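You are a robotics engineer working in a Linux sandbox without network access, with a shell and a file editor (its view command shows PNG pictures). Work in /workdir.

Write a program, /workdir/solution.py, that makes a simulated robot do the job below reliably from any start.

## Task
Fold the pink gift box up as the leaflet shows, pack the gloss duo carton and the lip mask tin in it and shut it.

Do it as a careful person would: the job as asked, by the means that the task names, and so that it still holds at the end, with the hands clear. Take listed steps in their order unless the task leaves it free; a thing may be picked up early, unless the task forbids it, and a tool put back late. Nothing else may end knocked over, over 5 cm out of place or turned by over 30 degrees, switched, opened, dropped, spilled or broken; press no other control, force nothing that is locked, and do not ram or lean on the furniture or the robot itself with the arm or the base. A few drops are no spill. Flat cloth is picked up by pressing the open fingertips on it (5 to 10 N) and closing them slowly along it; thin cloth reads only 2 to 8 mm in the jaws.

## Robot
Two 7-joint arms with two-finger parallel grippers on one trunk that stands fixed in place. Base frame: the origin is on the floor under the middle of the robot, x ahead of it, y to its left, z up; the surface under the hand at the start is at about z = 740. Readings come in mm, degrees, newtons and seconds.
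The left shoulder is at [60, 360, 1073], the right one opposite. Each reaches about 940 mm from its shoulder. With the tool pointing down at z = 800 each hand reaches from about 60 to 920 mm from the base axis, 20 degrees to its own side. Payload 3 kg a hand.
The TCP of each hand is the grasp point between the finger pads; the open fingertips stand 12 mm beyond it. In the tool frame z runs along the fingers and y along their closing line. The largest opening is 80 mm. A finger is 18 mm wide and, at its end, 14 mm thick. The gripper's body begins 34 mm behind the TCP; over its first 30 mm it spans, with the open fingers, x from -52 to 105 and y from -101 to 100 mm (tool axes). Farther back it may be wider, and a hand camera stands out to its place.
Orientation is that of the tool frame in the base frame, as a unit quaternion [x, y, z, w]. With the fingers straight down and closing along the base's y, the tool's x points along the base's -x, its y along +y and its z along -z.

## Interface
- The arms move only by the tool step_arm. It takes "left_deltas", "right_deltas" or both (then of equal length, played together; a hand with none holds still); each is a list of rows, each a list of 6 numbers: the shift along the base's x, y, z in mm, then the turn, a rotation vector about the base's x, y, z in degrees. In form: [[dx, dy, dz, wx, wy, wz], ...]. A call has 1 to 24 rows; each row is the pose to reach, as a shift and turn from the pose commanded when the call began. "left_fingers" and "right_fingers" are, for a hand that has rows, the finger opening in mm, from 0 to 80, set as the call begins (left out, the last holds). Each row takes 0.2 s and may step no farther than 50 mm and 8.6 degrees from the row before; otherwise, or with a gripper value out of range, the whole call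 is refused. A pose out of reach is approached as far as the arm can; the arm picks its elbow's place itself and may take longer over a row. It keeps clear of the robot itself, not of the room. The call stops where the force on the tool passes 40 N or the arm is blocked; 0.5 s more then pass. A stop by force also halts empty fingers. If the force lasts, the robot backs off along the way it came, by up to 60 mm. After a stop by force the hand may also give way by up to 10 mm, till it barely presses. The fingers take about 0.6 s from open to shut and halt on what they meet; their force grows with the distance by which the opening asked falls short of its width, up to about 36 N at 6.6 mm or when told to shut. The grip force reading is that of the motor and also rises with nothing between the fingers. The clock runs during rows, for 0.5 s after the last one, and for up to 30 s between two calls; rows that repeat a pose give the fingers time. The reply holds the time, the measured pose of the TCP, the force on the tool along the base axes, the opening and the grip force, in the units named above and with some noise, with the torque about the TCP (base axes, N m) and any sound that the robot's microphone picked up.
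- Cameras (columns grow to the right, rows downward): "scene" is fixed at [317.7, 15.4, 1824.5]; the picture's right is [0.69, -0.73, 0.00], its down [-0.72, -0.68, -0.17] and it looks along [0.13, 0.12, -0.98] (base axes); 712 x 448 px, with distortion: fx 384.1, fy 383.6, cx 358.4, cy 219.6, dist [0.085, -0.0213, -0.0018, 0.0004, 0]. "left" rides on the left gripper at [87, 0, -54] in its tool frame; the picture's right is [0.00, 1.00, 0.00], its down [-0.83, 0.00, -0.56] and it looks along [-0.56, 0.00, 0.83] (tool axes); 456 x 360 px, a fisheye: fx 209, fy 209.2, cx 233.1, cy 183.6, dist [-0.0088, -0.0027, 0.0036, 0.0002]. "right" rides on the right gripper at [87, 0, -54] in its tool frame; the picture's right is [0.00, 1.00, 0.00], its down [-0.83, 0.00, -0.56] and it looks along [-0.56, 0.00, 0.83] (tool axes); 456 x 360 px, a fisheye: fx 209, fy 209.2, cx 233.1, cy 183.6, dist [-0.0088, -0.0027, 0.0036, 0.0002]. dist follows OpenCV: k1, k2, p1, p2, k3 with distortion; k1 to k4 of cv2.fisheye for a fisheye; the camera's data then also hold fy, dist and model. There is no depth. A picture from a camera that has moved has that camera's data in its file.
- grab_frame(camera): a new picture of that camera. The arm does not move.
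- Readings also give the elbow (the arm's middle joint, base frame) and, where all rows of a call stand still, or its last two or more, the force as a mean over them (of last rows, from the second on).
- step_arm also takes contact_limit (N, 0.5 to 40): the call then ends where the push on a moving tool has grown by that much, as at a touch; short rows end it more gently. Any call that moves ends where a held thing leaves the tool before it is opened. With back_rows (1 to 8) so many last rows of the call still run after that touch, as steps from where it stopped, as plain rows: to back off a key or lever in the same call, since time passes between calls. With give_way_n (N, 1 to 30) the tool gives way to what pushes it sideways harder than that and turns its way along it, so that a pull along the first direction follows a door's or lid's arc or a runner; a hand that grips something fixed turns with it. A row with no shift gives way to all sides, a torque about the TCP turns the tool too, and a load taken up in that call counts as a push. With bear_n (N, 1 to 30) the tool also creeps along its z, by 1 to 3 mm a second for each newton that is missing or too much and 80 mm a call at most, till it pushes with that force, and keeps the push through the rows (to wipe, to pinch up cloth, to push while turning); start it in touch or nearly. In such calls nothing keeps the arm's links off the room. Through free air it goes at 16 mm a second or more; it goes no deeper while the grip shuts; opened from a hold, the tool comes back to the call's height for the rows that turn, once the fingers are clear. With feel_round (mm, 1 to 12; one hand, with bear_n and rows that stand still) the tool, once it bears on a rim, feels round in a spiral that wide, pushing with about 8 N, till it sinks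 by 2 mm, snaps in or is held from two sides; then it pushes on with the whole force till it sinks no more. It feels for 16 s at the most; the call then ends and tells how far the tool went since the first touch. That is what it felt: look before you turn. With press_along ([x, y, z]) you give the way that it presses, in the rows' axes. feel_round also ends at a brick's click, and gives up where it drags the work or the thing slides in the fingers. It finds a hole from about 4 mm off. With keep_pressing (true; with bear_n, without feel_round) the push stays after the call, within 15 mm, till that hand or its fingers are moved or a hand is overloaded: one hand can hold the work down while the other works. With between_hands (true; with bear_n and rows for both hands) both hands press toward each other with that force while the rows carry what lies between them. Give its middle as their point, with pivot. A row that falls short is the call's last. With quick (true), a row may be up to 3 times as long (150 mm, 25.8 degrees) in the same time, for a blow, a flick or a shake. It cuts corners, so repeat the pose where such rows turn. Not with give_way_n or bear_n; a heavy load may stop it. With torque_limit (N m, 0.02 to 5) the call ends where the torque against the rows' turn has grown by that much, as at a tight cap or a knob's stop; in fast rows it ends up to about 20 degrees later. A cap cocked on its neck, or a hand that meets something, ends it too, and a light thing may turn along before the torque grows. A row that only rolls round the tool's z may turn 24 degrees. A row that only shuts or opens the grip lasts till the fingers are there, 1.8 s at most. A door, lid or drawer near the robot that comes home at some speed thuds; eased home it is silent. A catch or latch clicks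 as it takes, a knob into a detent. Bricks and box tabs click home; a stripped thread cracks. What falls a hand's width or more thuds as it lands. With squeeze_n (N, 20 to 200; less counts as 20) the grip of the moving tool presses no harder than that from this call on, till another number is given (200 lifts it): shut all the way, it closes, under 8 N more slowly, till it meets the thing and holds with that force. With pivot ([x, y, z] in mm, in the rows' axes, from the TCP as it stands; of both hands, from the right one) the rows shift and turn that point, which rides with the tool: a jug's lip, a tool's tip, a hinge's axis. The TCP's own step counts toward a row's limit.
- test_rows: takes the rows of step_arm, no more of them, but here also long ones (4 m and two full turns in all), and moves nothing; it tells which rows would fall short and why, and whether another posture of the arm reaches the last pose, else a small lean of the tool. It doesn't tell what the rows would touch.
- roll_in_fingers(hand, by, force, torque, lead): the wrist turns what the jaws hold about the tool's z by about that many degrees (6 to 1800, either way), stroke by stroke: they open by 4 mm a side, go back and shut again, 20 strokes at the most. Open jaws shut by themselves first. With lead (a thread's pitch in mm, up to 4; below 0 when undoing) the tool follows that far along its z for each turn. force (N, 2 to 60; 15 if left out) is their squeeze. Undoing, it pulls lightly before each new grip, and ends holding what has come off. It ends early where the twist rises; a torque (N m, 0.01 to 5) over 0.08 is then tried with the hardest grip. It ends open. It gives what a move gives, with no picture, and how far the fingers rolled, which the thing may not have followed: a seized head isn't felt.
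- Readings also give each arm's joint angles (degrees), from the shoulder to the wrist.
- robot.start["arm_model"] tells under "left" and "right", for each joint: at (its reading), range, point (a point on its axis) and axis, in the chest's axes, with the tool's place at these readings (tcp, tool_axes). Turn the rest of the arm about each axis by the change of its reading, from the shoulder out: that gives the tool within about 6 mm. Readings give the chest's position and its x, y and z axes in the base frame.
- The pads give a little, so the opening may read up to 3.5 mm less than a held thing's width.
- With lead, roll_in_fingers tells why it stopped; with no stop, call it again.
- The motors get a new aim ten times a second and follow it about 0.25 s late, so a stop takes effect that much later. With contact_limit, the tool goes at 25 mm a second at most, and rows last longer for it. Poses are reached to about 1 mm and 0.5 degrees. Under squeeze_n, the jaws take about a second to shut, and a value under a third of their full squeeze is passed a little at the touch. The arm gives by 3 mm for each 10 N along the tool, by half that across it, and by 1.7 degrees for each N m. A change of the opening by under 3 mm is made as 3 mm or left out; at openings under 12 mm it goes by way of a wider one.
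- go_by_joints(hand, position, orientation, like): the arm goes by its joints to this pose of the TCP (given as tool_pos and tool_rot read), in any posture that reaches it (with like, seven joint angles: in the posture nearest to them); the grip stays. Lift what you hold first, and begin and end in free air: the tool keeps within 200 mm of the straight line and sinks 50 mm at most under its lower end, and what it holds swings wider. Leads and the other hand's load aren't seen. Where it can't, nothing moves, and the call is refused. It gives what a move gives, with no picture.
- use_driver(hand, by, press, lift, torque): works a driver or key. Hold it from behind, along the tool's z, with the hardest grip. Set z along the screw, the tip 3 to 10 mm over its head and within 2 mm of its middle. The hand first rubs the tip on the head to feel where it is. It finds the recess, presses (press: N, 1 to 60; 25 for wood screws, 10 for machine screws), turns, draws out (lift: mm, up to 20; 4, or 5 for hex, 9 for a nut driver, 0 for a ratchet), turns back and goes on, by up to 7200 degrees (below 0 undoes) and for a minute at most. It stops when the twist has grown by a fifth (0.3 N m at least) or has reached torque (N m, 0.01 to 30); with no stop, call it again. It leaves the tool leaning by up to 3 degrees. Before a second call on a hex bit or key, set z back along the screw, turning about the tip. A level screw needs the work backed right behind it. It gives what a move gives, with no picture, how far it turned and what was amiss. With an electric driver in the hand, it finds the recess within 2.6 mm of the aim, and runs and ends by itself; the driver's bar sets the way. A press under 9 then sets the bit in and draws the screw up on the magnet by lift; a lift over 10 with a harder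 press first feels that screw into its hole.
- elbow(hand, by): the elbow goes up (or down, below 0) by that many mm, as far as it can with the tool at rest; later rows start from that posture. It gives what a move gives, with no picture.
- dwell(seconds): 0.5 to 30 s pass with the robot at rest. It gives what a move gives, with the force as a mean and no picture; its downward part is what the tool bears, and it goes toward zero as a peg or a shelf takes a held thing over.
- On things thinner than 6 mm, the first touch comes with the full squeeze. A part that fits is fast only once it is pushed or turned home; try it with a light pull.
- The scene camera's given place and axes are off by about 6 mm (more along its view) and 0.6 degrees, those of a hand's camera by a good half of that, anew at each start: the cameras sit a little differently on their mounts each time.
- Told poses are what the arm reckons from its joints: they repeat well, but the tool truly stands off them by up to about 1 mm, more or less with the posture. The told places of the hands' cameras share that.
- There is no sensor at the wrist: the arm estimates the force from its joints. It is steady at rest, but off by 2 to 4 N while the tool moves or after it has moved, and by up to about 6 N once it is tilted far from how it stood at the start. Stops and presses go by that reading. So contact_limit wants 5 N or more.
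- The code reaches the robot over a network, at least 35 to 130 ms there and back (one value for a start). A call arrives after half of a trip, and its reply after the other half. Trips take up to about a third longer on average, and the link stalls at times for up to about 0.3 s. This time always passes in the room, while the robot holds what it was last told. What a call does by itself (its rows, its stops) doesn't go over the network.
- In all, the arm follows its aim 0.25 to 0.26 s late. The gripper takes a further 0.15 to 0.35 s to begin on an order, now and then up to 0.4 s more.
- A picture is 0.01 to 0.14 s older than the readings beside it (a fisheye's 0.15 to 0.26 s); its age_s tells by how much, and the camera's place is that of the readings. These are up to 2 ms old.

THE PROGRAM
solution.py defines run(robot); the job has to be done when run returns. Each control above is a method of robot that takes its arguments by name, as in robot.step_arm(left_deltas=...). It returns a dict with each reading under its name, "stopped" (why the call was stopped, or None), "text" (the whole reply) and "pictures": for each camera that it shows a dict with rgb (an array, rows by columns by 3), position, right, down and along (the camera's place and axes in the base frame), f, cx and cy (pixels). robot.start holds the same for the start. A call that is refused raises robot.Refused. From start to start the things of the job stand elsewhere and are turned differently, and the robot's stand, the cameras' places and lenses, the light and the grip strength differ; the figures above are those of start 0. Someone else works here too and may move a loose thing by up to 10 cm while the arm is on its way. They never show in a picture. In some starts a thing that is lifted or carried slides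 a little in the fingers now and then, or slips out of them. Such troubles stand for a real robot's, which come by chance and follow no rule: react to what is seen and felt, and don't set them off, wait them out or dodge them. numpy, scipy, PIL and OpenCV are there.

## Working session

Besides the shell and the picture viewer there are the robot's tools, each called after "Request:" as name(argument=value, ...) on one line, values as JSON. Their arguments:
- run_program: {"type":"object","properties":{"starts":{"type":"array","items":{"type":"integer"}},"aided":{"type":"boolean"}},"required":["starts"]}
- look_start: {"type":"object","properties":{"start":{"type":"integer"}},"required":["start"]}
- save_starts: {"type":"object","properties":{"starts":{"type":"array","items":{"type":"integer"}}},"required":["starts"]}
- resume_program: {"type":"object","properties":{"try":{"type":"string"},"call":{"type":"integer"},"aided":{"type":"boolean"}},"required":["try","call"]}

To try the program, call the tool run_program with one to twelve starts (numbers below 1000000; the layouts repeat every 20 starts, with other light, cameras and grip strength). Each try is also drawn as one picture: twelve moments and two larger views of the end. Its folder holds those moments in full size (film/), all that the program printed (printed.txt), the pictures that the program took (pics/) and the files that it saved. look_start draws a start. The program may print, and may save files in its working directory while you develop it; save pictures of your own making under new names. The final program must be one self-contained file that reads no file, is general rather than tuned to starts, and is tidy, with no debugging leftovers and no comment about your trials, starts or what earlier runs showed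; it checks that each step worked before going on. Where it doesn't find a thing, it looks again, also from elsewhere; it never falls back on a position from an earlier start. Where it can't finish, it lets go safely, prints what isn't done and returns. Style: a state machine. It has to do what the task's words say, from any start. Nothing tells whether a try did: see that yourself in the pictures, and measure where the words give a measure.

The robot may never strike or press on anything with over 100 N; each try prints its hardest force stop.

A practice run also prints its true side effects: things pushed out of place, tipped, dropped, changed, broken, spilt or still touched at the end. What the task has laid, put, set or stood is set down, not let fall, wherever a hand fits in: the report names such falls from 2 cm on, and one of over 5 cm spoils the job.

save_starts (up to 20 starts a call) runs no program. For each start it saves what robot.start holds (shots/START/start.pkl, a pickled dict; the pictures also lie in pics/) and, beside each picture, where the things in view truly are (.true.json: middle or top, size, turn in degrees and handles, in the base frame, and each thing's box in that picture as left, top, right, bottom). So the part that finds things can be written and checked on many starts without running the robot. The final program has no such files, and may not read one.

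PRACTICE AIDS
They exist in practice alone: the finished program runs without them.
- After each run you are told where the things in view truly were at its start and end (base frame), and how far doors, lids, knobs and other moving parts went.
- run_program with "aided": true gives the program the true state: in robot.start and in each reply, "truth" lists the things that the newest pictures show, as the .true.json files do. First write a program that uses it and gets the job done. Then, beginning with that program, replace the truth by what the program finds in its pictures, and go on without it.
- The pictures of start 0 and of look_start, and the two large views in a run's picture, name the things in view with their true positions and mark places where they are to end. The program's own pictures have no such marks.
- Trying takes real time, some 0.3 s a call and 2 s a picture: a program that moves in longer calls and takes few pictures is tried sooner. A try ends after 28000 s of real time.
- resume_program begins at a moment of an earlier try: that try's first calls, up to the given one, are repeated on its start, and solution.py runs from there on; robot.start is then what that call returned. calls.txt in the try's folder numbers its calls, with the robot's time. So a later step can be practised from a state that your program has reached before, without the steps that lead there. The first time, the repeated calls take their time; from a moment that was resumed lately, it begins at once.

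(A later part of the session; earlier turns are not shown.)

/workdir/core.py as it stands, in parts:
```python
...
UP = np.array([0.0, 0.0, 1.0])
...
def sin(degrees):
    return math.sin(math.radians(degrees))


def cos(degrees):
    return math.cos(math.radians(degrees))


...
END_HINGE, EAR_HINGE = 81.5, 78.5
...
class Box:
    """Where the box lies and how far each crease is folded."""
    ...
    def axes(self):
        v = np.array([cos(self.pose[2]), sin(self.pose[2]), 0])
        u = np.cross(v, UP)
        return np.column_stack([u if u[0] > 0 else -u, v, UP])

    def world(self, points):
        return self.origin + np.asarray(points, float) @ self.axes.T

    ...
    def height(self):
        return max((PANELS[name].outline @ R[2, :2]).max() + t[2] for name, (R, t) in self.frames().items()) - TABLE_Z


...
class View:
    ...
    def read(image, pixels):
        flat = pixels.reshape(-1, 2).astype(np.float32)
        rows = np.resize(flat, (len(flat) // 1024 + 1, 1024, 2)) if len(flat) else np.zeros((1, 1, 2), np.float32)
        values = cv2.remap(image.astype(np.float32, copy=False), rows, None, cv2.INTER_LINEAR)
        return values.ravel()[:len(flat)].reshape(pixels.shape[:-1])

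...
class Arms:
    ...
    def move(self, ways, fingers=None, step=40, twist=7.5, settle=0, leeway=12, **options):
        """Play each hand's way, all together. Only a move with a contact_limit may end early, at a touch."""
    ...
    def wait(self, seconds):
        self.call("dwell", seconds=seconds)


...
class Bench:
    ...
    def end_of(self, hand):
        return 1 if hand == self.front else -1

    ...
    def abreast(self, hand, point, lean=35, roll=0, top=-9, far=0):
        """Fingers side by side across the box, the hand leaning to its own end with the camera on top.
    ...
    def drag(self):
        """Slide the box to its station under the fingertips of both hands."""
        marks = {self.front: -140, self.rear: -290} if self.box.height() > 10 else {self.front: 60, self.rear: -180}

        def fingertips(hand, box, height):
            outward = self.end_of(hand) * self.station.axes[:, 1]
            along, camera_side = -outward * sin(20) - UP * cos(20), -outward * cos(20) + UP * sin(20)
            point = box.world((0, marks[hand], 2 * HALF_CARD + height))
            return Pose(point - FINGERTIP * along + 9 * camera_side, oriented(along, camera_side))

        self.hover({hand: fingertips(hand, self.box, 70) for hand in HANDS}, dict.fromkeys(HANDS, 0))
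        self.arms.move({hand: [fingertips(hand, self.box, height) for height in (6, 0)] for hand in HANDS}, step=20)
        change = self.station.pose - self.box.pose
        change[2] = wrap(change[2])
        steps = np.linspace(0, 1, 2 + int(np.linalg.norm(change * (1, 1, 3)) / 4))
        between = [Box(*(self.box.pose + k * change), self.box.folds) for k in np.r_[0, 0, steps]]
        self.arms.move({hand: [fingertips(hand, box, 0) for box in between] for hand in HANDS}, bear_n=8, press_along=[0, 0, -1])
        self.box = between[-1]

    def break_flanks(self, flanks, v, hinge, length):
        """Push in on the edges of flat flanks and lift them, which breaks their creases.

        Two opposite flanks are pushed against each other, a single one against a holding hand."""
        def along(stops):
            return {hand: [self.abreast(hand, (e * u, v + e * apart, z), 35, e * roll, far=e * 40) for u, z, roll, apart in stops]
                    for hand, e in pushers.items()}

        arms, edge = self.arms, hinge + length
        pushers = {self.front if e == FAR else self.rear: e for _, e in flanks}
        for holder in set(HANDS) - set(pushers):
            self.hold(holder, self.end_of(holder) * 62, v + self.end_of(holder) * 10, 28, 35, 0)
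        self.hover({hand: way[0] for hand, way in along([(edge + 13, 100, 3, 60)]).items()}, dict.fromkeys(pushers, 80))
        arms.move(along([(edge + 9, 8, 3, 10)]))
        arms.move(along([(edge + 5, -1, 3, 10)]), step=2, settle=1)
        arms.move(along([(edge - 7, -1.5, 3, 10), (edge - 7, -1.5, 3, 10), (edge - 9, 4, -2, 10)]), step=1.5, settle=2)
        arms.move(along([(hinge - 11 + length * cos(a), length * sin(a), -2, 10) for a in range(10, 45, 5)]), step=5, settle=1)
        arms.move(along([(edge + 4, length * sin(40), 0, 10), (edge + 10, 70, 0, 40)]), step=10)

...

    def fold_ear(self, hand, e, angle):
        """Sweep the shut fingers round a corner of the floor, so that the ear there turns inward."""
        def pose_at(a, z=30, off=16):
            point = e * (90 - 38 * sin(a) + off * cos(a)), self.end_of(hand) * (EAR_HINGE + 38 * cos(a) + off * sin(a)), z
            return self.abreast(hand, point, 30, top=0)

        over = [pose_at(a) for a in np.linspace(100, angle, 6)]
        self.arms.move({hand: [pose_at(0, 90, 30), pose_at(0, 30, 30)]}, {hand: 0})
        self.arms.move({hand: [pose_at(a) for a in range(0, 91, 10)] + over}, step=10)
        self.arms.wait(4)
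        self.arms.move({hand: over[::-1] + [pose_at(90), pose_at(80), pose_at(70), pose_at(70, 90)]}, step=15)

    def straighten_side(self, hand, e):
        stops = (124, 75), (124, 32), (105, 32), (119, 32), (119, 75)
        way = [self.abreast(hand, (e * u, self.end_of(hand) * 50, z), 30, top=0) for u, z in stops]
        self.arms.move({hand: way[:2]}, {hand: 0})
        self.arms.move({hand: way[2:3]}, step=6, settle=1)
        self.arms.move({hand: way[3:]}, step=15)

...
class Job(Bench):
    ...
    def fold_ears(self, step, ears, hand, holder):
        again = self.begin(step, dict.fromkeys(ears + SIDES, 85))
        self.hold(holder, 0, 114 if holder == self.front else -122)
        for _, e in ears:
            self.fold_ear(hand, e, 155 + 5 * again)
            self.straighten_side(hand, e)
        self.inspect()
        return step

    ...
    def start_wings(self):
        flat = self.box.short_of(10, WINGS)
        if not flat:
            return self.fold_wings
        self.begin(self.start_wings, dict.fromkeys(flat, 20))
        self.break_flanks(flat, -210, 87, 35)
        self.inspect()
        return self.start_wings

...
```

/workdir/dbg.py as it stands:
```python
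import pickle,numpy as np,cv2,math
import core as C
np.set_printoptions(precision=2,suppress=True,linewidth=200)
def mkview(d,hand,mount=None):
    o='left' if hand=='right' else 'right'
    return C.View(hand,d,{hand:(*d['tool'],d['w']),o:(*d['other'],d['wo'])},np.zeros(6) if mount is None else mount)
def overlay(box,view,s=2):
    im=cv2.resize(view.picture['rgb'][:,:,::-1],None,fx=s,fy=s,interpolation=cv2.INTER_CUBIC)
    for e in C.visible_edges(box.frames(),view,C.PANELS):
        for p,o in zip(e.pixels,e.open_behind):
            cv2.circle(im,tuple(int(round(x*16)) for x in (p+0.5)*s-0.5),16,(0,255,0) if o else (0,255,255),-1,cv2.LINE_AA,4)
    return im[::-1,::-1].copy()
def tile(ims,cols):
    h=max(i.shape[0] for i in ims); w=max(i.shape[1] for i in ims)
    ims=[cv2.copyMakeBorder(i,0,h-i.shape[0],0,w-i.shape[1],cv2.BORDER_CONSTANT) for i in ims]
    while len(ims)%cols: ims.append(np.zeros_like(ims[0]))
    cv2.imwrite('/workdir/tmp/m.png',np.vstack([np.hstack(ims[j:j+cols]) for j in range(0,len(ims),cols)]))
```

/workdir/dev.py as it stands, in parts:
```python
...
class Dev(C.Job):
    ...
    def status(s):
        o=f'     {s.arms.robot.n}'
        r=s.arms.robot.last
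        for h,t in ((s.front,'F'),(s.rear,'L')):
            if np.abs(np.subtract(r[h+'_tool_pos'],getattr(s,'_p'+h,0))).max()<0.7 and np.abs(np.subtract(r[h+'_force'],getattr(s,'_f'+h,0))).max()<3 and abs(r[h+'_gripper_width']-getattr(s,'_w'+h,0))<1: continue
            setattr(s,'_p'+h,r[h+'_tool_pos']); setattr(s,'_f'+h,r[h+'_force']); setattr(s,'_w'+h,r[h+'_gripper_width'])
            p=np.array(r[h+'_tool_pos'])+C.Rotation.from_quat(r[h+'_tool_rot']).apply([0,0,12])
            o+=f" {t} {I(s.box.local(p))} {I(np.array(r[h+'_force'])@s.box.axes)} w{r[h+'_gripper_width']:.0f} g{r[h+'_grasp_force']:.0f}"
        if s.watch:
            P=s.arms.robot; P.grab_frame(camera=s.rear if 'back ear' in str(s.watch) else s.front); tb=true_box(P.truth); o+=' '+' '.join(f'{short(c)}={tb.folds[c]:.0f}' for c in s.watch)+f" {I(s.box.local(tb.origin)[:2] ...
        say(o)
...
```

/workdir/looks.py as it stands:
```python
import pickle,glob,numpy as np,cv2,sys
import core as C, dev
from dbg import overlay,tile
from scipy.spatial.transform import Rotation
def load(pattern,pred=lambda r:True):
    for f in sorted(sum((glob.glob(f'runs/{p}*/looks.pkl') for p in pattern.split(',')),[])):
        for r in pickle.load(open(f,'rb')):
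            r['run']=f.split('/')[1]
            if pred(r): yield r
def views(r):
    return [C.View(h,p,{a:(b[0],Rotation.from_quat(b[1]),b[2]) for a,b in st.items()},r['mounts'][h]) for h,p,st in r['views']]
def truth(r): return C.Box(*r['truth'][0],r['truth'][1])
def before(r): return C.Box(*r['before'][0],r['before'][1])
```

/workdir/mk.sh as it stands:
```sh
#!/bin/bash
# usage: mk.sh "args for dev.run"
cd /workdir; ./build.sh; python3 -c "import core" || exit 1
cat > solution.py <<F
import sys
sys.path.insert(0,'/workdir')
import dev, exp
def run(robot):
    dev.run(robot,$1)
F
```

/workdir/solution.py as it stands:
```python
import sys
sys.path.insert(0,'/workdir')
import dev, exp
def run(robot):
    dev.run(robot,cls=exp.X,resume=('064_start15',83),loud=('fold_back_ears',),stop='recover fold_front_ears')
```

```bash
cd /workdir && python3 - <<'E'
import re
p='src/f_bench.py'; s=open(p).read()
old=s[s.index("    def fold_ear(self"):s.index("    def straighten_side")]
new='''    def fold_ear(self, hand, e, start, angle):
        """Sweep the outer finger round a corner of the floor, so that the ear there turns inward.

        It pushes low down, or the side wall would lean in and jam the ear on the card below."""
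        def pose_at(a, off=10.5, above=0):
            point = 91 - 43 * sin(a) + off * cos(a), EAR_HINGE + 43 * cos(a) + off * sin(a), np.interp(a, [90, 140], [11, 24]) + above
            return self.abreast(hand, np.multiply(point, (e, self.end_of(hand), 1)), 30, top=0, far=e * 37)

        over = [pose_at(a) for a in np.linspace(100, angle, 6)]
        self.arms.move({hand: [pose_at(start, 26, 75), pose_at(start, 26)]}, {hand: 60})
        self.arms.move({hand: [pose_at(a) for a in np.arange(start, 95, 10)] + over}, step=10)
        self.arms.wait(4)
        self.arms.move({hand: over[::-1] + [pose_at(90), pose_at(80), pose_at(70), pose_at(70, above=75)]}, step=15)

'''
s=s.replace(old,new)
old=s[s.index("        marks = {self.front: -140"):s.index("            point = box.world((0, marks[hand]")]
new='''        marks = {self.front: -138, self.rear: -300} if self.box.height() > 10 else {self.front: 60, self.rear: -180}

        def fingertips(hand, box, height):
            outward, lean = self.end_of(hand) * self.station.axes[:, 1], 20 if hand == self.front else 40
            along, camera_side = -outward * sin(lean) - UP * cos(lean), -outward * cos(lean) + UP * sin(lean)
'''
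s=s.replace(old,new)
s=s.replace("v + e * apart, z), 35, e * roll, far=e * 40) for u, z, roll, apart in stops]","v + e * (28 + apart), z), 40, e * roll, far=e * 40) for u, z, roll, apart in stops]")
s=s.replace("(edge + 13, 100, 3, 60)","(edge + 13, 100, 3, 30)").replace(", 3, 10)",", 3, 0)").replace(", -2, 10)",", -2, 0)").replace("(edge + 4, length * sin(40), 0, 10), (edge + 10, 70, 0, 40)","(edge + 4, length * sin(40), 0, 0), (edge + 10, 70, 0, 20)")
s=s.replace("v + self.end_of(holder) * 10, 28, 35, 0)","v + self.end_of(holder) * 28, 28, 40, 0)")
open(p,'w').write(s)
p='src/g_job.py'; s=open(p).read()
s=s.replace("""        for _, e in ears:
            self.fold_ear(hand, e, 155 + 5 * again)""","""        for kind, e in ears:
            self.fold_ear(hand, e, max(0, self.box.folds[kind, e] - 5), 155 + 5 * again)""")
s=s.replace("self.break_flanks(flat, -210, 87, 35)","self.break_flanks(flat, -216, 87, 35)")
open(p,'w').write(s)
E
grep -n "def break_flanks" -A20 src/f_bench.py
cat > exp.py <<'E'
import dev, numpy as np
from core import *
class X(dev.Dev):
    def fold_ear(self, hand, e, start, angle):
        def pose_at(a, off=10.5, above=0):
            point = 91 - 43 * sin(a) + off * cos(a), EAR_HINGE + 43 * cos(a) + off * sin(a), np.interp(a, [90, 140], [11, 24]) + above
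            return self.abreast(hand, np.multiply(point, (e, self.end_of(hand), 1)), 30, top=0, far=e * 37)
        self.watch=(('side',e),('back ear' if hand==self.rear else 'front ear',e))
        over = [pose_at(a) for a in np.linspace(100, angle, 6)]
        self.arms.move({hand: [pose_at(start, 26, 75), pose_at(start, 26)]}, {hand: 60})
        w=[pose_at(a) for a in np.arange(start, 95, 10)] + over
        for i in range(0,len(w),2): self.arms.move({hand: w[i:i+2]}, step=10)
        self.arms.wait(4)
        self.arms.move({hand: over[::-1] + [pose_at(90), pose_at(80), pose_at(70), pose_at(70, above=75)]}, step=15)
E
./mk.sh "cls=exp.X,resume=('064_start15',83),loud=('fold_back_ears','fold_front_ears'),stop='recover start_roll',echo=False"
```

```text
122:    def break_flanks(self, flanks, v, hinge, length):
123-        """Push in on the edges of flat flanks and lift them, which breaks their creases.
124-
125-        Two opposite flanks are pushed against each other, a single one against a holding hand."""
126-        def along(stops):
127-            return {hand: [self.abreast(hand, (e * u, v + e * (28 + apart), z), 40, e * roll, far=e * 40) for u, z, roll, apart in stops]
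128-                    for hand, e in pushers.items()}
129-
130-        arms, edge = self.arms, hinge + length
131-        pushers = {self.front if e == FAR else self.rear: e for _, e in flanks}
132-        for holder in set(HANDS) - set(pushers):
133-            self.hold(holder, self.end_of(holder) * 62, v + self.end_of(holder) * 28, 28, 40, 0)
134-        self.hover({hand: way[0] for hand, way in along([(edge + 13, 100, 3, 30)]).items()}, dict.fromkeys(pushers, 80))
135-        arms.move(along([(edge + 9, 8, 3, 0)]))
136-        arms.move(along([(edge + 5, -1, 3, 0)]), step=2, settle=1)
137-        arms.move(along([(edge - 7, -1.5, 3, 0), (edge - 7, -1.5, 3, 0), (edge - 9, 4, -2, 0)]), step=1.5, settle=2)
138-        arms.move(along([(hinge - 11 + length * cos(a), length * sin(a), -2, 0) for a in range(10, 45, 5)]), step=5, settle=1)
139-        arms.move(along([(edge + 4, length * sin(40), 0, 0), (edge + 10, 70, 0, 20)]), step=10)
140-
141-    def fold_over(self, hand, pose_at, hinge, length, slope, angle):
142-        """Get a finger under a raised panel, stand it up and hold it past upright so that it sets.
```

Request:
resume_program(try="064_start15", call=83, aided=true)

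```text
start 15: the program ran to its end; ended at 260 s after 142 calls; force stops 0; side effects: none; picture: runs/066_start15/film.png
truly, at the start (base frame, mm): pink gift box middle [426.0, 130.0, 741.0], turned -170.0 degrees; gloss duo carton middle [495.0, 460.0, 749.0], turned 48.0 degrees; pink gift box inside top [426.0, 129.0, 743.0], turned -170.0 degrees; lip mask tin middle [441.0, -269.0, 749.0], turned -71.0 degrees; pink gift box left lid wing middle [563.0, -55.0, 741.0], turned to 0.0 degrees (shut 90.0, open 0.0); pink gift box lid flap middle [476.0, -163.0, 741.0], turned to 0.0 degrees (shut 90.0, open 0.0); pink gift box lid middle [460.0, -70.0, 741.0], turned to 0.0 degrees (shut 90.0, open 0.0); pink gift box left back ear middle [555.0, 48.0, 741.0], turned to 0.0 degrees (shut 90.0, open 0.0); pink gift box left front ear middle [520.0, 255.0, 741.0], turned to -0.0 degrees (shut 90.0, open 0.0); pink gift box back wall middle [443.0, 28.0, 741.0], turned to -0.0 degrees (shut 90.0, open 0.0); gift box leaflet middle [746.0, 128.0, 873.0], turned -81.0 degrees; pink gift box inner wall middle [399.0, 284.0, 741.0], turned to 0.0 degrees (shut 90.0, open 0.0); pink gift box wall top middle [403.0, 259.0, 741.0], turned to -0.0 degrees (shut 90.0, open 0.0); pink gift box right lid wing middle [358.0, -90.0, 741.0], turned to 0.0 degrees (shut 90.0, open 0.0); pink gift box front wall middle [408.0, 233.0, 741.0], turned to -0.0 degrees (shut 90.0, open 0.0); pink gift box left side middle [538.0, 150.0, 741.0], turned to 0.0 degrees (shut 90.0, open 0.0)
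truly, at the end (base frame, mm): pink gift box middle [435.0, 34.0, 742.0], turned -178.0 degrees; gloss duo carton middle [495.0, 460.0, 749.0], turned 48.0 degrees; pink gift box inside top [435.0, 32.0, 743.0], turned -178.0 degrees; lip mask tin middle [442.0, -346.0, 749.0], turned -71.0 degrees; pink gift box inner wall middle [430.0, 190.0, 742.0], turned to -0.0 degrees (shut 90.0, open 0.0); pink gift box lid flap middle [443.0, -264.0, 742.0], turned to 0.3 degrees (shut 90.0, open 0.0); pink gift box lid middle [441.0, -169.0, 741.0], turned to 0.0 degrees (shut 90.0, open 0.0); pink gift box wall top middle [431.0, 164.0, 742.0], turned to 0.7 degrees (shut 90.0, open 0.0); pink gift box left front ear middle [500.0, 124.0, 767.0], turned to 69.2 degrees (shut 90.0, open 0.0); pink gift box left lid wing middle [545.0, -169.0, 742.0], turned to 0.1 degrees (shut 90.0, open 0.0); pink gift box front wall middle [432.0, 138.0, 742.0], turned to 0.1 degrees (shut 90.0, open 0.0); pink gift box right front ear middle [367.0, 113.0, 767.0], turned to 85.4 degrees (shut 90.0, open 0.0); pink gift box right lid wing middle [336.0, -175.0, 742.0], turned to 0.1 degrees (shut 90.0, open 0.0); pink gift box back wall middle [438.0, -70.0, 742.0], turned to -0.1 degrees (shut 90.0, open 0.0); pink gift box left back ear middle [506.0, -44.0, 767.0], turned to 86.2 degrees (shut 90.0, open 0.0); pink gift box left side middle [529.0, 37.0, 764.0], turned to 83.4 degrees (shut 90.0, open 0.0)
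truly, parts that move: pink gift box left lid wing turns from 90 (shut) to 0 (open) degrees: 0 at the start, 0 to 0.1 on the way, 0.1 at the end; pink gift box lid flap turns from 90 (shut) to 0 (open) degrees: 0 at the start, 0 to 0.3 on the way, 0.3 at the end; pink gift box lid turns from 90 (shut) to 0 (open) degrees: 0 at the start, 0 to 0.6 on the way, 0 at the end; pink gift box left back ear turns from 90 (shut) to 0 (open) degrees: 0 at the start, -5.4 to 148.7 on the way, 86.2 at the end; pink gift box left front ear turns from 90 (shut) to 0 (open) degrees: -0 at the start, -5.2 to 149 on the way, 69.2 at the end; pink gift box back wall turns from 90 (shut) to 0 (open) degrees: -0 at the start, -0.2 to 0.6 on the way, -0.1 at the end; pink gift box inner wall turns from 90 (shut) to 0 (open) degrees: 0 at the start, 0 to 0 on the way, -0 at the end; pink gift box wall top turns from 90 (shut) to 0 (open) degrees: -0 at the start, -0 to 0.8 on the way, 0.7 at the end
```

```bash
cd /workdir && cat runs/066*/log.txt
```

```text
[83] t=136 fold_back_ears (433,35,92)
     84 F (0,107,84) (-1,0,0) w60 g0 L (29,-255,152) (3,2,2) w80 g0
     86 F (0,107,14) (0,2,0) w60 g0
     87 F (0,107,9) (-2,-1,13) w60 g1
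     88 F (0,107,9) (-4,-1,20) w60 g1
     89
     90 F (0,107,9) (-4,-1,24) w60 g0
     92 L (80,-122,11) (2,1,3) w60 g0 sf=83 bef=-5 (0,0) t0
     94 L (57,-123,11) (4,0,2) w60 g0 sf=83 bef=12 (0,0) t0
     96 L (42,-122,11) (2,1,0) w60 g1 sf=83 bef=33 (0,0) t0
     98 L (28,-115,11) (3,0,0) w60 g0 sf=83 bef=54 (0,0) t0
     100 L (17,-103,12) (3,0,0) w60 g0 sf=83 bef=72 (0,0) t0
     102 L (11,-90,11) (3,0,1) w60 g0 sf=83 bef=89 (0,0) t0
     104 L (10,-73,17) (1,-1,2) w60 g0 sf=79 bef=111 (0,0) t0
     106 L (15,-57,23) (0,-2,1) w60 g0 sf=74 bef=130 (0,0) t0
     108 L (26,-44,24) (0,-1,2) w60 g0 sf=72 bef=149 (0,0) t0
     110 sf=72 bef=148 (0,0) t0
     112 L (17,-104,86) (-1,2,1) w60 g0 sf=72 bef=86 (0,0) t0
     114 L (124,-50,33) (1,1,3) w0 g15 sf=72 bef=86 (0,0) t0
     116 L (107,-50,33) (5,0,5) w0 g16 sf=92 bef=86 (0,0) t0
     118 L (118,-50,75) (1,2,3) w0 g15 sf=83 bef=86 (0,0) t0
     120 L (-80,-122,11) (1,0,2) w60 g0 sn=84 ben=-9 (0,0) t0
     122 L (-56,-123,11) (0,0,1) w60 g0 sn=84 ben=12 (0,0) t0
     124 L (-42,-121,11) (-1,0,1) w61 g1 sn=84 ben=32 (0,0) t0
     126 L (-28,-115,11) (-1,-1,2) w60 g1 sn=84 ben=53 (0,0) t0
     128 L (-17,-103,11) (1,0,0) w60 g0 sn=84 ben=71 (1,-1) t0
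     130 L (-11,-89,10) (0,-1,2) w60 g0 sn=84 ben=88 (1,-1) t0
     132 L (-10,-73,17) (1,-1,1) w60 g0 sn=80 ben=111 (1,-1) t0
     134 L (-16,-57,23) (1,-1,1) w60 g0 sn=76 ben=131 (1,-1) t0
     136 L (-27,-44,24) (2,-1,2) w60 g0 sn=73 ben=149 (1,-1) t0
     138 sn=73 ben=149 (1,-1) t0
     140 F (1,107,9) (-3,-1,23) w60 g0 L (-17,-103,85) (0,1,3) w60 g0 sn=73 ben=86 (1,-1) t0
     142 L (-125,-50,32) (0,1,1) w0 g16 sn=73 ben=86 (1,-1) t0
     144 L (-106,-51,33) (-4,0,3) w0 g17 sn=92 ben=86 (1,-1) t0
     146 L (-120,-51,75) (0,1,0) w0 g17 sn=84 ben=86 (1,-1) t0
     148 F (30,184,152) (-1,3,0) w80 g0 L (30,-255,151) (1,2,3) w80 g0 sn=84 ben=86 (1,-1) t0
  151 err[ 0.7  1.2 -0. ] moved 2 sn=84/84 ben=85/86 sf=84/83 bef=88/86
[151] t=198 fold_front_ears (434,35,92)
     152 L (0,-115,83) (2,0,3) w60 g0 sn=84 ben=86 (-1,-1) t0
     155 L (1,-115,14) (1,1,3) w60 g0 sn=84 ben=86 (-1,0) t0
     157 L (1,-115,9) (-3,-1,16) w60 g0 sn=84 ben=86 (-1,0) t0
     159 L (1,-115,9) (-4,-1,22) w60 g0 sn=84 ben=86 (-1,0) t0
     161 sn=84 ben=86 (-1,0) t0
     163 L (1,-115,9) (-5,-1,25) w60 g0 sn=84 ben=86 (-1,0) t0
     166 F (80,122,11) (0,1,-2) w60 g0 sf=83 fef=-5 (-1,-1) t0
     168 F (58,123,11) (-1,1,-1) w60 g0 sf=83 fef=10 (-1,-1) t0
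     170 F (42,121,11) (1,0,-1) w60 g0 sf=84 fef=31 (-1,-1) t0
     172 F (28,115,11) (0,2,0) w60 g0 sf=84 fef=52 (-1,-1) t0
     174 F (18,103,10) (0,2,-1) w60 g0 sf=84 fef=70 (-1,-1) t0
     176 F (11,89,10) (0,1,-2) w60 g0 sf=83 fef=88 (-1,-1) t0
     178 F (11,74,17) (-2,2,1) w60 g0 sf=81 fef=109 (-1,-1) t0
     180 F (16,57,22) (0,2,0) w60 g0 sf=77 fef=131 (-1,-1) t1
     182 F (26,44,24) (-2,1,-1) w60 g0 sf=74 fef=149 (-1,-1) t0
     184 sf=73 fef=149 (-1,-1) t0
     186 F (18,103,86) (-1,2,-2) w60 g0 sf=73 fef=86 (-1,-1) t0
     188 F (124,50,31) (1,0,-1) w0 g16 sf=73 fef=86 (-1,-1) t0
     190 F (107,51,33) (3,-1,1) w0 g17 sf=92 fef=86 (-1,-1) t0
     192 F (119,51,75) (0,0,0) w0 g16 sf=83 fef=86 (-1,-1) t0
     194 F (-80,123,10) (-1,1,0) w60 g0 sn=84 fen=-8 (-1,-1) t0
     196 F (-57,123,11) (-2,-1,0) w60 g0 sn=84 fen=13 (-1,-1) t0
     198 F (-41,121,11) (0,0,-1) w60 g1 sn=84 fen=34 (-1,-1) t0
     200 F (-28,115,10) (-1,1,0) w60 g1 sn=84 fen=53 (-1,-1) t0
     202 F (-17,104,11) (-1,1,-2) w60 g0 sn=84 fen=71 (-1,-1) t0
     204 F (-11,89,11) (-2,0,1) w60 g0 sn=84 fen=88 (-1,-1) t0
     206 F (-10,74,16) (-2,-1,0) w60 g0 sn=82 fen=109 (-1,-1) t0
     208 F (-15,57,22) (0,1,0) w60 g0 sn=78 fen=129 (-1,-1) t1
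     210 F (-26,44,24) (-1,2,-2) w60 g0 sn=74 fen=148 (-1,-1) t0
     212 sn=74 fen=147 (-1,-1) t0
     214 F (-18,104,86) (0,2,-3) w60 g0 L (1,-115,9) (-2,0,24) w60 g0 sn=74 fen=85 (0,-1) t0
     216 F (-124,50,32) (-1,1,-2) w0 g15 sn=74 fen=85 (0,-1) t0
     218 F (-106,51,32) (-8,2,1) w0 g15 sn=92 fen=85 (1,-1) t0
     220 F (-119,51,74) (0,1,-2) w0 g15 sn=84 fen=85 (1,-1) t0
     222 F (31,185,152) (0,1,-1) w80 g0 L (30,-255,152) (0,2,2) w80 g0 sn=84 fen=85 (1,-1) t0
  225 err[ 0.3  1.1 -0.4] moved 2 sn=85/84 fen=90/85 sf=84/83 fef=73/69
[225] t=260 start_roll (435,35,92)
```

```bash
cd /workdir && sed -i 's/30, top=0, far=e \* 37)/30, top=0, far=e * 27)/; s/pose_at(start, 26)\]}, {hand: 60})/pose_at(start, 26)]}, {hand: 40})/' src/f_bench.py && python3 - <<'E'
s=open('dev.py').read()
s=s.replace("""        if s.watch:
            P=s.arms.robot; P.grab_frame(camera=s.rear if 'back ear' in str(s.watch) else s.front); tb""","""        if s.watch and (not isinstance(s.watch,dict) or s.now in s.watch):
            P=s.arms.robot; W=s.watch[s.now] if isinstance(s.watch,dict) else s.watch
            for cam in ('scene',s.rear if any(k in str(W) for k in ('back','flap','lid','wing')) else s.front): P.grab_frame(camera=cam)
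            tb""").replace("for c in s.watch)+f","for c in W)+f")
open('dev.py','w').write(s)
E
./mk.sh "loud=('start_sides','start_wings','fold_flap'),watch={'fold_flap':('back','lid','flap')},echo=False"
```

```text
(no output)
```

Request:
run_program(starts=[3], aided=true)

```text
start 3: the program ran to its end; ended at 855 s after 506 calls; force stops 3, the hardest at 62 N; side effects: none; picture: runs/067_start3/film.png
truly, at the start (base frame, mm): pink gift box middle [526.0, -78.0, 741.0], turned -18.0 degrees; gloss duo carton middle [588.0, 311.0, 749.0], turned 159.0 degrees; pink gift box inside top [527.0, -77.0, 743.0], turned -18.0 degrees; lip mask tin middle [579.0, -392.0, 749.0], turned -109.0 degrees; pink gift box inner wall middle [479.0, -226.0, 741.0], turned to 0.0 degrees (shut 90.0, open 0.0); pink gift box wall top middle [487.0, -202.0, 741.0], turned to -0.0 degrees (shut 90.0, open 0.0); pink gift box front wall middle [494.0, -178.0, 741.0], turned to -0.0 degrees (shut 90.0, open 0.0); pink gift box lid flap middle [617.0, 205.0, 741.0], turned to 0.0 degrees (shut 90.0, open 0.0); pink gift box lid middle [588.0, 115.0, 741.0], turned to 0.0 degrees (shut 90.0, open 0.0); pink gift box right lid wing middle [688.0, 86.0, 741.0], turned to 0.0 degrees (shut 90.0, open 0.0); pink gift box right front ear middle [602.0, -215.0, 741.0], turned to -0.0 degrees (shut 90.0, open 0.0); pink gift box left front ear middle [385.0, -145.0, 741.0], turned to -0.0 degrees (shut 90.0, open 0.0); gift box leaflet middle [894.0, 74.0, 873.0], turned -83.0 degrees; pink gift box left lid wing middle [490.0, 150.0, 741.0], turned to 0.0 degrees (shut 90.0, open 0.0); pink gift box back wall middle [558.0, 21.0, 741.0], turned to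 -0.0 degrees (shut 90.0, open 0.0); pink gift box right side middle [635.0, -113.0, 741.0], turned to 0.0 degrees (shut 90.0, open 0.0)
truly, at the end (base frame, mm): pink gift box middle [571.0, -189.0, 741.0], turned -1.0 degrees; gloss duo carton middle [545.0, -183.0, 752.0], turned 90.0 degrees; pink gift box inside top [571.0, -187.0, 743.0], turned -1.0 degrees; lip mask tin middle [614.0, -186.0, 752.0], turned -102.0 degrees; pink gift box wall top middle [570.0, -267.0, 786.0], turned to 90.7 degrees (shut 90.0, open 0.0); pink gift box front wall middle [570.0, -271.0, 764.0], turned to 89.4 degrees (shut 90.0, open 0.0); pink gift box inner wall middle [570.0, -264.0, 764.0], turned to 88.4 degrees (shut 90.0, open 0.0); pink gift box right side middle [663.0, -190.0, 764.0], turned to 89.2 degrees (shut 90.0, open 0.0); pink gift box lid flap middle [572.0, -125.0, 942.0], turned to -9.7 degrees (shut 90.0, open 0.0); pink gift box left side middle [479.0, -188.0, 764.0], turned to 89.2 degrees (shut 90.0, open 0.0); pink gift box right lid wing middle [658.0, -120.0, 849.0], turned to 93.3 degrees (shut 90.0, open 0.0); pink gift box lid middle [572.0, -101.0, 851.0], turned to 53.8 degrees (shut 90.0, open 0.0); pink gift box left lid wing middle [485.0, -118.0, 849.0], turned to 90.3 degrees (shut 90.0, open 0.0); pink gift box right back ear middle [638.0, -110.0, 764.0], turned to 86.4 degrees (shut 90.0, open 0.0); pink gift box left back ear middle [506.0, -108.0, 764.0], turned to 86.4 degrees (shut 90.0, open 0.0); pink gift box back wall middle [572.0, -94.0, 759.0], turned to 52.5 degrees (shut 90.0, open 0.0)
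truly, parts that move: pink gift box inner wall turns from 90 (shut) to 0 (open) degrees: 0 at the start, -3.3 to 108.5 on the way, 88.4 at the end; pink gift box wall top turns from 90 (shut) to 0 (open) degrees: -0 at the start, -0 to 135.8 on the way, 90.7 at the end; pink gift box front wall turns from 90 (shut) to 0 (open) degrees: -0 at the start, -0.1 to 89.8 on the way, 89.4 at the end; pink gift box lid flap turns from 90 (shut) to 0 (open) degrees: 0 at the start, -50.3 to 92 on the way, -9.7 at the end; pink gift box lid turns from 90 (shut) to 0 (open) degrees: 0 at the start, -0.4 to 88.5 on the way, 53.8 at the end; pink gift box right lid wing turns from 90 (shut) to 0 (open) degrees: 0 at the start, 0 to 163.1 on the way, 93.3 at the end; pink gift box right front ear turns from 90 (shut) to 0 (open) degrees: -0 at the start, -13.1 to 145.4 on the way, 89.6 at the end; pink gift box left front ear turns from 90 (shut) to 0 (open) degrees: -0 at the start, -23.5 to 151.3 on the way, 89.6 at the end
Trouble at 'clear_goods': the lip mask tin has slipped out
Trouble at 'shut_lid': the arm stopped in row 15 (left hand): the force on the tool passed its limit at 57 N (the readings are from after the stop); the commanded pose is now the measured one
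Trouble at 'shut_lid': the arm stopped in row 16 (left hand): the force on the tool passed its limit at 45 N (the readings are from after the stop); the commanded pose is now the measured one
Trouble at 'shut_lid': the arm stopped in row 15 (left hand): the force on the tool passed its limit at 62 N (the readings are from after the stop); the commanded pose is now the measured one
506 GiveUp('it did not come about in 4 tries') [('enter', 81), ('enter', 1294), ('shut_lid', 1263), ('begin', 948)]
```

```bash
cd /workdir && cat runs/067*/log.txt
```

```text
[0] t=0 survey (0,0,90)
[9] t=11 clear_goods (527,-77,253)
!! 36 clear_goods: the lip mask tin has slipped out [992, 900]
     36 F (106,311,19) (0,-1,0) w52 g0 L (-104,-408,161) (-1,2,1) w80 g0
[36] t=56 recover (527,-77,253)
[42] t=65 clear_goods (526,-77,253)
[49] t=78 move_box (526,-77,253)
  57 err[0.3 1.7 0.7] moved 25 
  65 err[-0.5  1.8  0.7] moved 10 
  73 err[0.1 1.2 0.5] moved 6 
[73] t=106 start_sides (519,-30,268)
     74 F (112,51,105) (0,-2,1) w80 g0 L (-113,-51,105) (-2,0,0) w80 g0
     77 F (106,20,17) (0,-2,2) w80 g0 L (-106,-21,16) (-4,0,0) w80 g0
     78 F (103,21,9) (1,-2,4) w80 g0 L (-103,-21,8) (-4,0,6) w80 g1
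     79 F (96,26,11) (18,1,2) w80 g0 L (-95,-21,9) (-25,-5,12) w80 g1
     80 F (82,26,39) (13,4,7) w80 g0 L (-81,-21,35) (-19,-2,7) w80 g1
     81 F (107,41,76) (0,-2,1) w80 g0 L (-106,-41,76) (-2,2,-1) w80 g0
     82 F (30,184,152) (0,-2,1) w80 g0 L (31,-254,151) (-3,1,1) w80 g0
  84 err[-0.4  1.4  0.1] moved 9 sn=16/17 sf=19/21
[84] t=123 fold_sides (523,-32,267)
  108 err[-0.1  0.9  0.2] moved 1 sn=84/84 sf=82/82
[108] t=168 fold_back_ears (524,-32,267)
  133 err[-0.4  0.7  0.8] moved 2 sn=84/84 ben=87/84 sf=82/82 bef=85/86
[133] t=217 fold_front_ears (526,-32,267)
  158 err[-0.   0.8  0.8] moved 3 sn=85/84 fen=87/87 sf=81/80 fef=88/84
[158] t=266 start_roll (526,-32,267)
  175 err[-0.4  0.7  0.9] moved 3 F=2/1 T=18/17 I=3/3
[175] t=294 crease_roll (527,-30,267)
  193 err[0.3 0.8 0.9] moved 3 F=6/1 T=75/78 I=4/4
[193] t=324 raise_front (527,-30,267)
  211 err[0.1 0.6 0.7] moved 2 F=44/43 T=61/65
[211] t=357 lock_front (527,-28,267)
   # 225 ['stopped in row 3 (right hand): the held thing left the toolasured ']
  239 err[0.5 2.  0.6] moved 2 F=86/89 T=74/77 I=97/92 sn=89/89 sf=89/88
   # 256 ['heard: click, click']
  259 err[-0.   1.   0.5] moved 3 F=86/89 T=74/83 I=97/96 sn=90/89 sf=89/89
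[259] t=453 move_box (528,-28,267)
  261 err[0.9 5.8 0.2] moved 5 
[269] t=472 start_wings (520,-169,-90)
     270 F (95,-164,108) (1,-2,0) w80 g0 L (-95,-267,108) (-1,1,1) w80 g0
  272 err[-0.4  2.   0. ] moved 1  1s
     273 F (91,-195,17) (1,-3,2) w80 g0 L (-92,-236,16) (-1,1,1) w80 g0
     274 F (88,-195,9) (1,-3,4) w80 g0 L (-88,-237,8) (-3,1,8) w80 g0
     275 F (82,-189,12) (22,2,2) w80 g0 L (-82,-237,10) (-28,-2,12) w80 g0
     276 F (71,-188,34) (14,5,10) w80 g0 L (-71,-237,28) (-22,-4,10) w80 g1
     277 F (92,-175,77) (1,-2,1) w80 g0 L (-93,-256,75) (-3,1,0) w80 g0
     278 F (30,185,153) (0,-2,2) w80 g0 L (30,-254,152) (-3,0,2) w80 g0
  280 err[-0.2  1.5  0.8] moved 3 wn=19/16 wf=21/24
[280] t=491 fold_wings (517,-171,-90)
  305 err[-0.1  1.8  0.6] moved 5 wn=91/91 wf=95/95
[305] t=537 fold_flap (515,-172,-91)
     306 F (1,78,100) (1,0,0) w40 g0 L (30,-257,152) (-2,2,1) w80 g0 B=-0 L=0 P=0 (0,2) t0
  309 err[0.9 6.  0.1] moved 4 
     310 F (0,78,28) (0,0,0) w40 g0 B=-0 L=0 P=0 (-1,6) t0
     313 F (0,78,28) (0,0,0) w10 g23 B=-0 L=0 P=0 (-2,0) t0
     316 F (0,81,29) (0,-2,0) w10 g23 B=-0 L=-0 P=0 (-1,1) t6
     319 L (-31,-342,10) (-3,2,0) w0 g18 B=-1 L=-0 P=0 (-1,1) t6
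     322 L (-30,-310,9) (-3,0,0) w0 g18 B=-1 L=-0 P=0 (-1,1) t6
     325 F (0,78,28) (1,0,0) w10 g23 B=4 L=3 P=0 (-1,0) t0
     328 F (0,78,28) (0,-1,0) w40 g0 B=4 L=3 P=0 (-1,1) t0
     331 F (0,78,108) (0,0,0) w40 g0 B=3 L=3 P=0 (-1,2) t0
     334 F (44,-203,77) (0,-1,1) w0 g16 B=3 L=2 P=0 (-1,6) t0
     337 F (45,-203,14) (-1,-2,6) w0 g16 B=-0 L=4 P=6 (1,7) t0
     340 F (46,-203,10) (-1,-1,12) w0 g17 L (-30,-310,7) (-2,-2,-3) w0 g18 B=-0 L=2 P=19 (1,7) t0
     343 F (46,-203,8) (0,-1,13) w0 g16 B=-0 L=0 P=25 (1,7) t0
     346 F (46,-203,8) (-2,-1,17) w0 g16 B=-0 L=0 P=25 (1,7) t0
     349 B=-0 L=0 P=25 (1,7) t0
     352 F (46,-204,8) (-3,0,22) w0 g16 B=-0 L=0 P=25 (1,7) t0
     355 L (-30,-279,20) (-3,-6,1) w0 g18 B=-0 L=0 P=92 (2,8) t0
     358 B=-0 L=0 P=92 (2,8) t0
     361 L (-31,-326,74) (-2,3,0) w0 g18 B=-0 L=0 P=52 (2,8) t0
     364 F (30,184,152) (1,-3,2) w80 g0 L (30,-254,152) (-2,-1,-1) w80 g0 B=-0 L=0 P=52 (2,8) t0
  368 err[-0.2  1.9  0.2] moved 6 B=-0/-0 L=1/0 P=53/52
[368] t=583 move_box (518,-174,-91)
  370 err[ 0.5  6.1 -0.2] moved 4 
[378] t=601 raise_back (575,-168,-90)
  380 err[0.4 5.9 0.1] moved 4 
   # 388 ['the right forearm leant on something, up to 6 N']
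  394 err[0.4 1.4 0.5] moved 2 B=44/42 L=-2/0 P=53/-11
[394] t=640 pack (575,-163,-90)
  437 err[0.2 2.5 0.4] moved 2 P=53/-11
[437] t=713 bend_lid (575,-162,-90)
  451 err[0.1 1.9 0.5] moved 2 B=52/49 L=33/34 P=53/-9
[451] t=740 shut_lid (575,-163,-89)
  454 err[1.9 2.6 0.6] moved 2 P=53/-9
  471 err[0.6 2.2 0.4] moved 3 B=41/52 L=69/53 P=85/-10 3s
  474 err[1.7 2.6 0.5] moved 1 B=41/52 L=69/53 P=85/-10
   # 478 ['stopped in row 15 (left hand): the force on the tool passed its limit at 57 N (the readings are from']
!! 478 shut_lid: the arm stopped in row 15 (left hand): the force on the tool passed its limit at 57 N (the readings are from a [1268, 611]
     478 F (1,77,56) (-1,-1,6) w60 g0 L (2,-61,113) (-3,-1,2) w80 g1
[478] t=800 recover (577,-165,-90)
  482 err[0.6 1.8 0.2] moved 7 B=40/52 L=71/54 P=85/-10 4s
[482] t=806 shut_lid (574,-172,-90)
   # 490 ['stopped in row 16 (left hand): the force on the tool passed its limit at 45 N (the readings are from']
!! 490 shut_lid: the arm stopped in row 16 (left hand): the force on the tool passed its limit at 45 N (the readings are from a [1268, 611]
     490 F (2,78,57) (1,-3,4) w60 g0 L (5,-64,112) (-2,-1,4) w80 g0
[490] t=825 recover (575,-172,-90)
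  494 err[ 0.2  2.  -0.2] moved 7 B=40/52 L=71/54 P=80/-10 3s
[494] t=831 shut_lid (574,-179,-90)
  497 err[1.3 2.5 0. ] moved 1 B=40/52 L=71/54 P=80/-10
   # 502 ['stopped in row 15 (left hand): the force on the tool passed its limit at 62 N (the readings are from']
!! 502 shut_lid: the arm stopped in row 15 (left hand): the force on the tool passed its limit at 62 N (the readings are from a [1268, 611]
     502 F (2,77,56) (0,-3,0) w60 g0 L (1,-60,112) (-3,2,2) w80 g0
[502] t=849 recover (575,-178,-90)
  506 err[0.6 2.  0.5] moved 9 B=41/52 L=71/54 P=80/-10 3s
[506] t=855 shut_lid (572,-187,-90)
     506 F (35,175,152) (1,-3,2) w80 g0 L (31,-427,151) (-2,1,2) w80 g0
```

```bash
cd /workdir && python3 - <<'E'
from looks import *
ims=[]
for r in load('067',lambda r:r['n'] in (261,309,380,394)):
    V=views(r); tb=truth(r); ab=C.Box(*r['after'][0],r['after'][1])
    print(r['n'],r['mounts'],tb.pose,ab.pose)
    if r['n']==309: ims+=[overlay(tb,V[0]),overlay(ab,V[0])]
    if r['n']==394: ims+=[overlay(ab,v) for v in V]
tile(ims,2)
E
```

```text
261 {'left': array([ 0.01,  2.47,  3.83, -0.32,  0.  , -0.23]), 'right': array([ 1.58, -0.75, -2.05, -0.3 , -0.06, -0.56])} [528. -29. -94.] [528.88 -23.24 266.2 ]
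309 {'left': array([ 0.01,  2.47,  3.83, -0.32,  0.  , -0.23]), 'right': array([ 1.58, -0.75, -2.05, -0.3 , -0.06, -0.56])} [ 515. -174.  -92.] [ 515.93 -167.97  -91.85]
380 {'left': array([ 0.01,  2.47,  3.83, -0.32,  0.  , -0.23]), 'right': array([ 1.58, -0.75, -2.05, -0.3 , -0.06, -0.56])} [ 575. -170.  -90.] [ 575.43 -164.06  -89.94]
394 {'left': array([ 0.01,  2.47,  3.83, -0.32,  0.  , -0.23]), 'right': array([ 1.58, -0.75, -2.05, -0.3 , -0.06, -0.56])} [ 575. -164.  -90.] [ 575.43 -162.64  -89.52]
```

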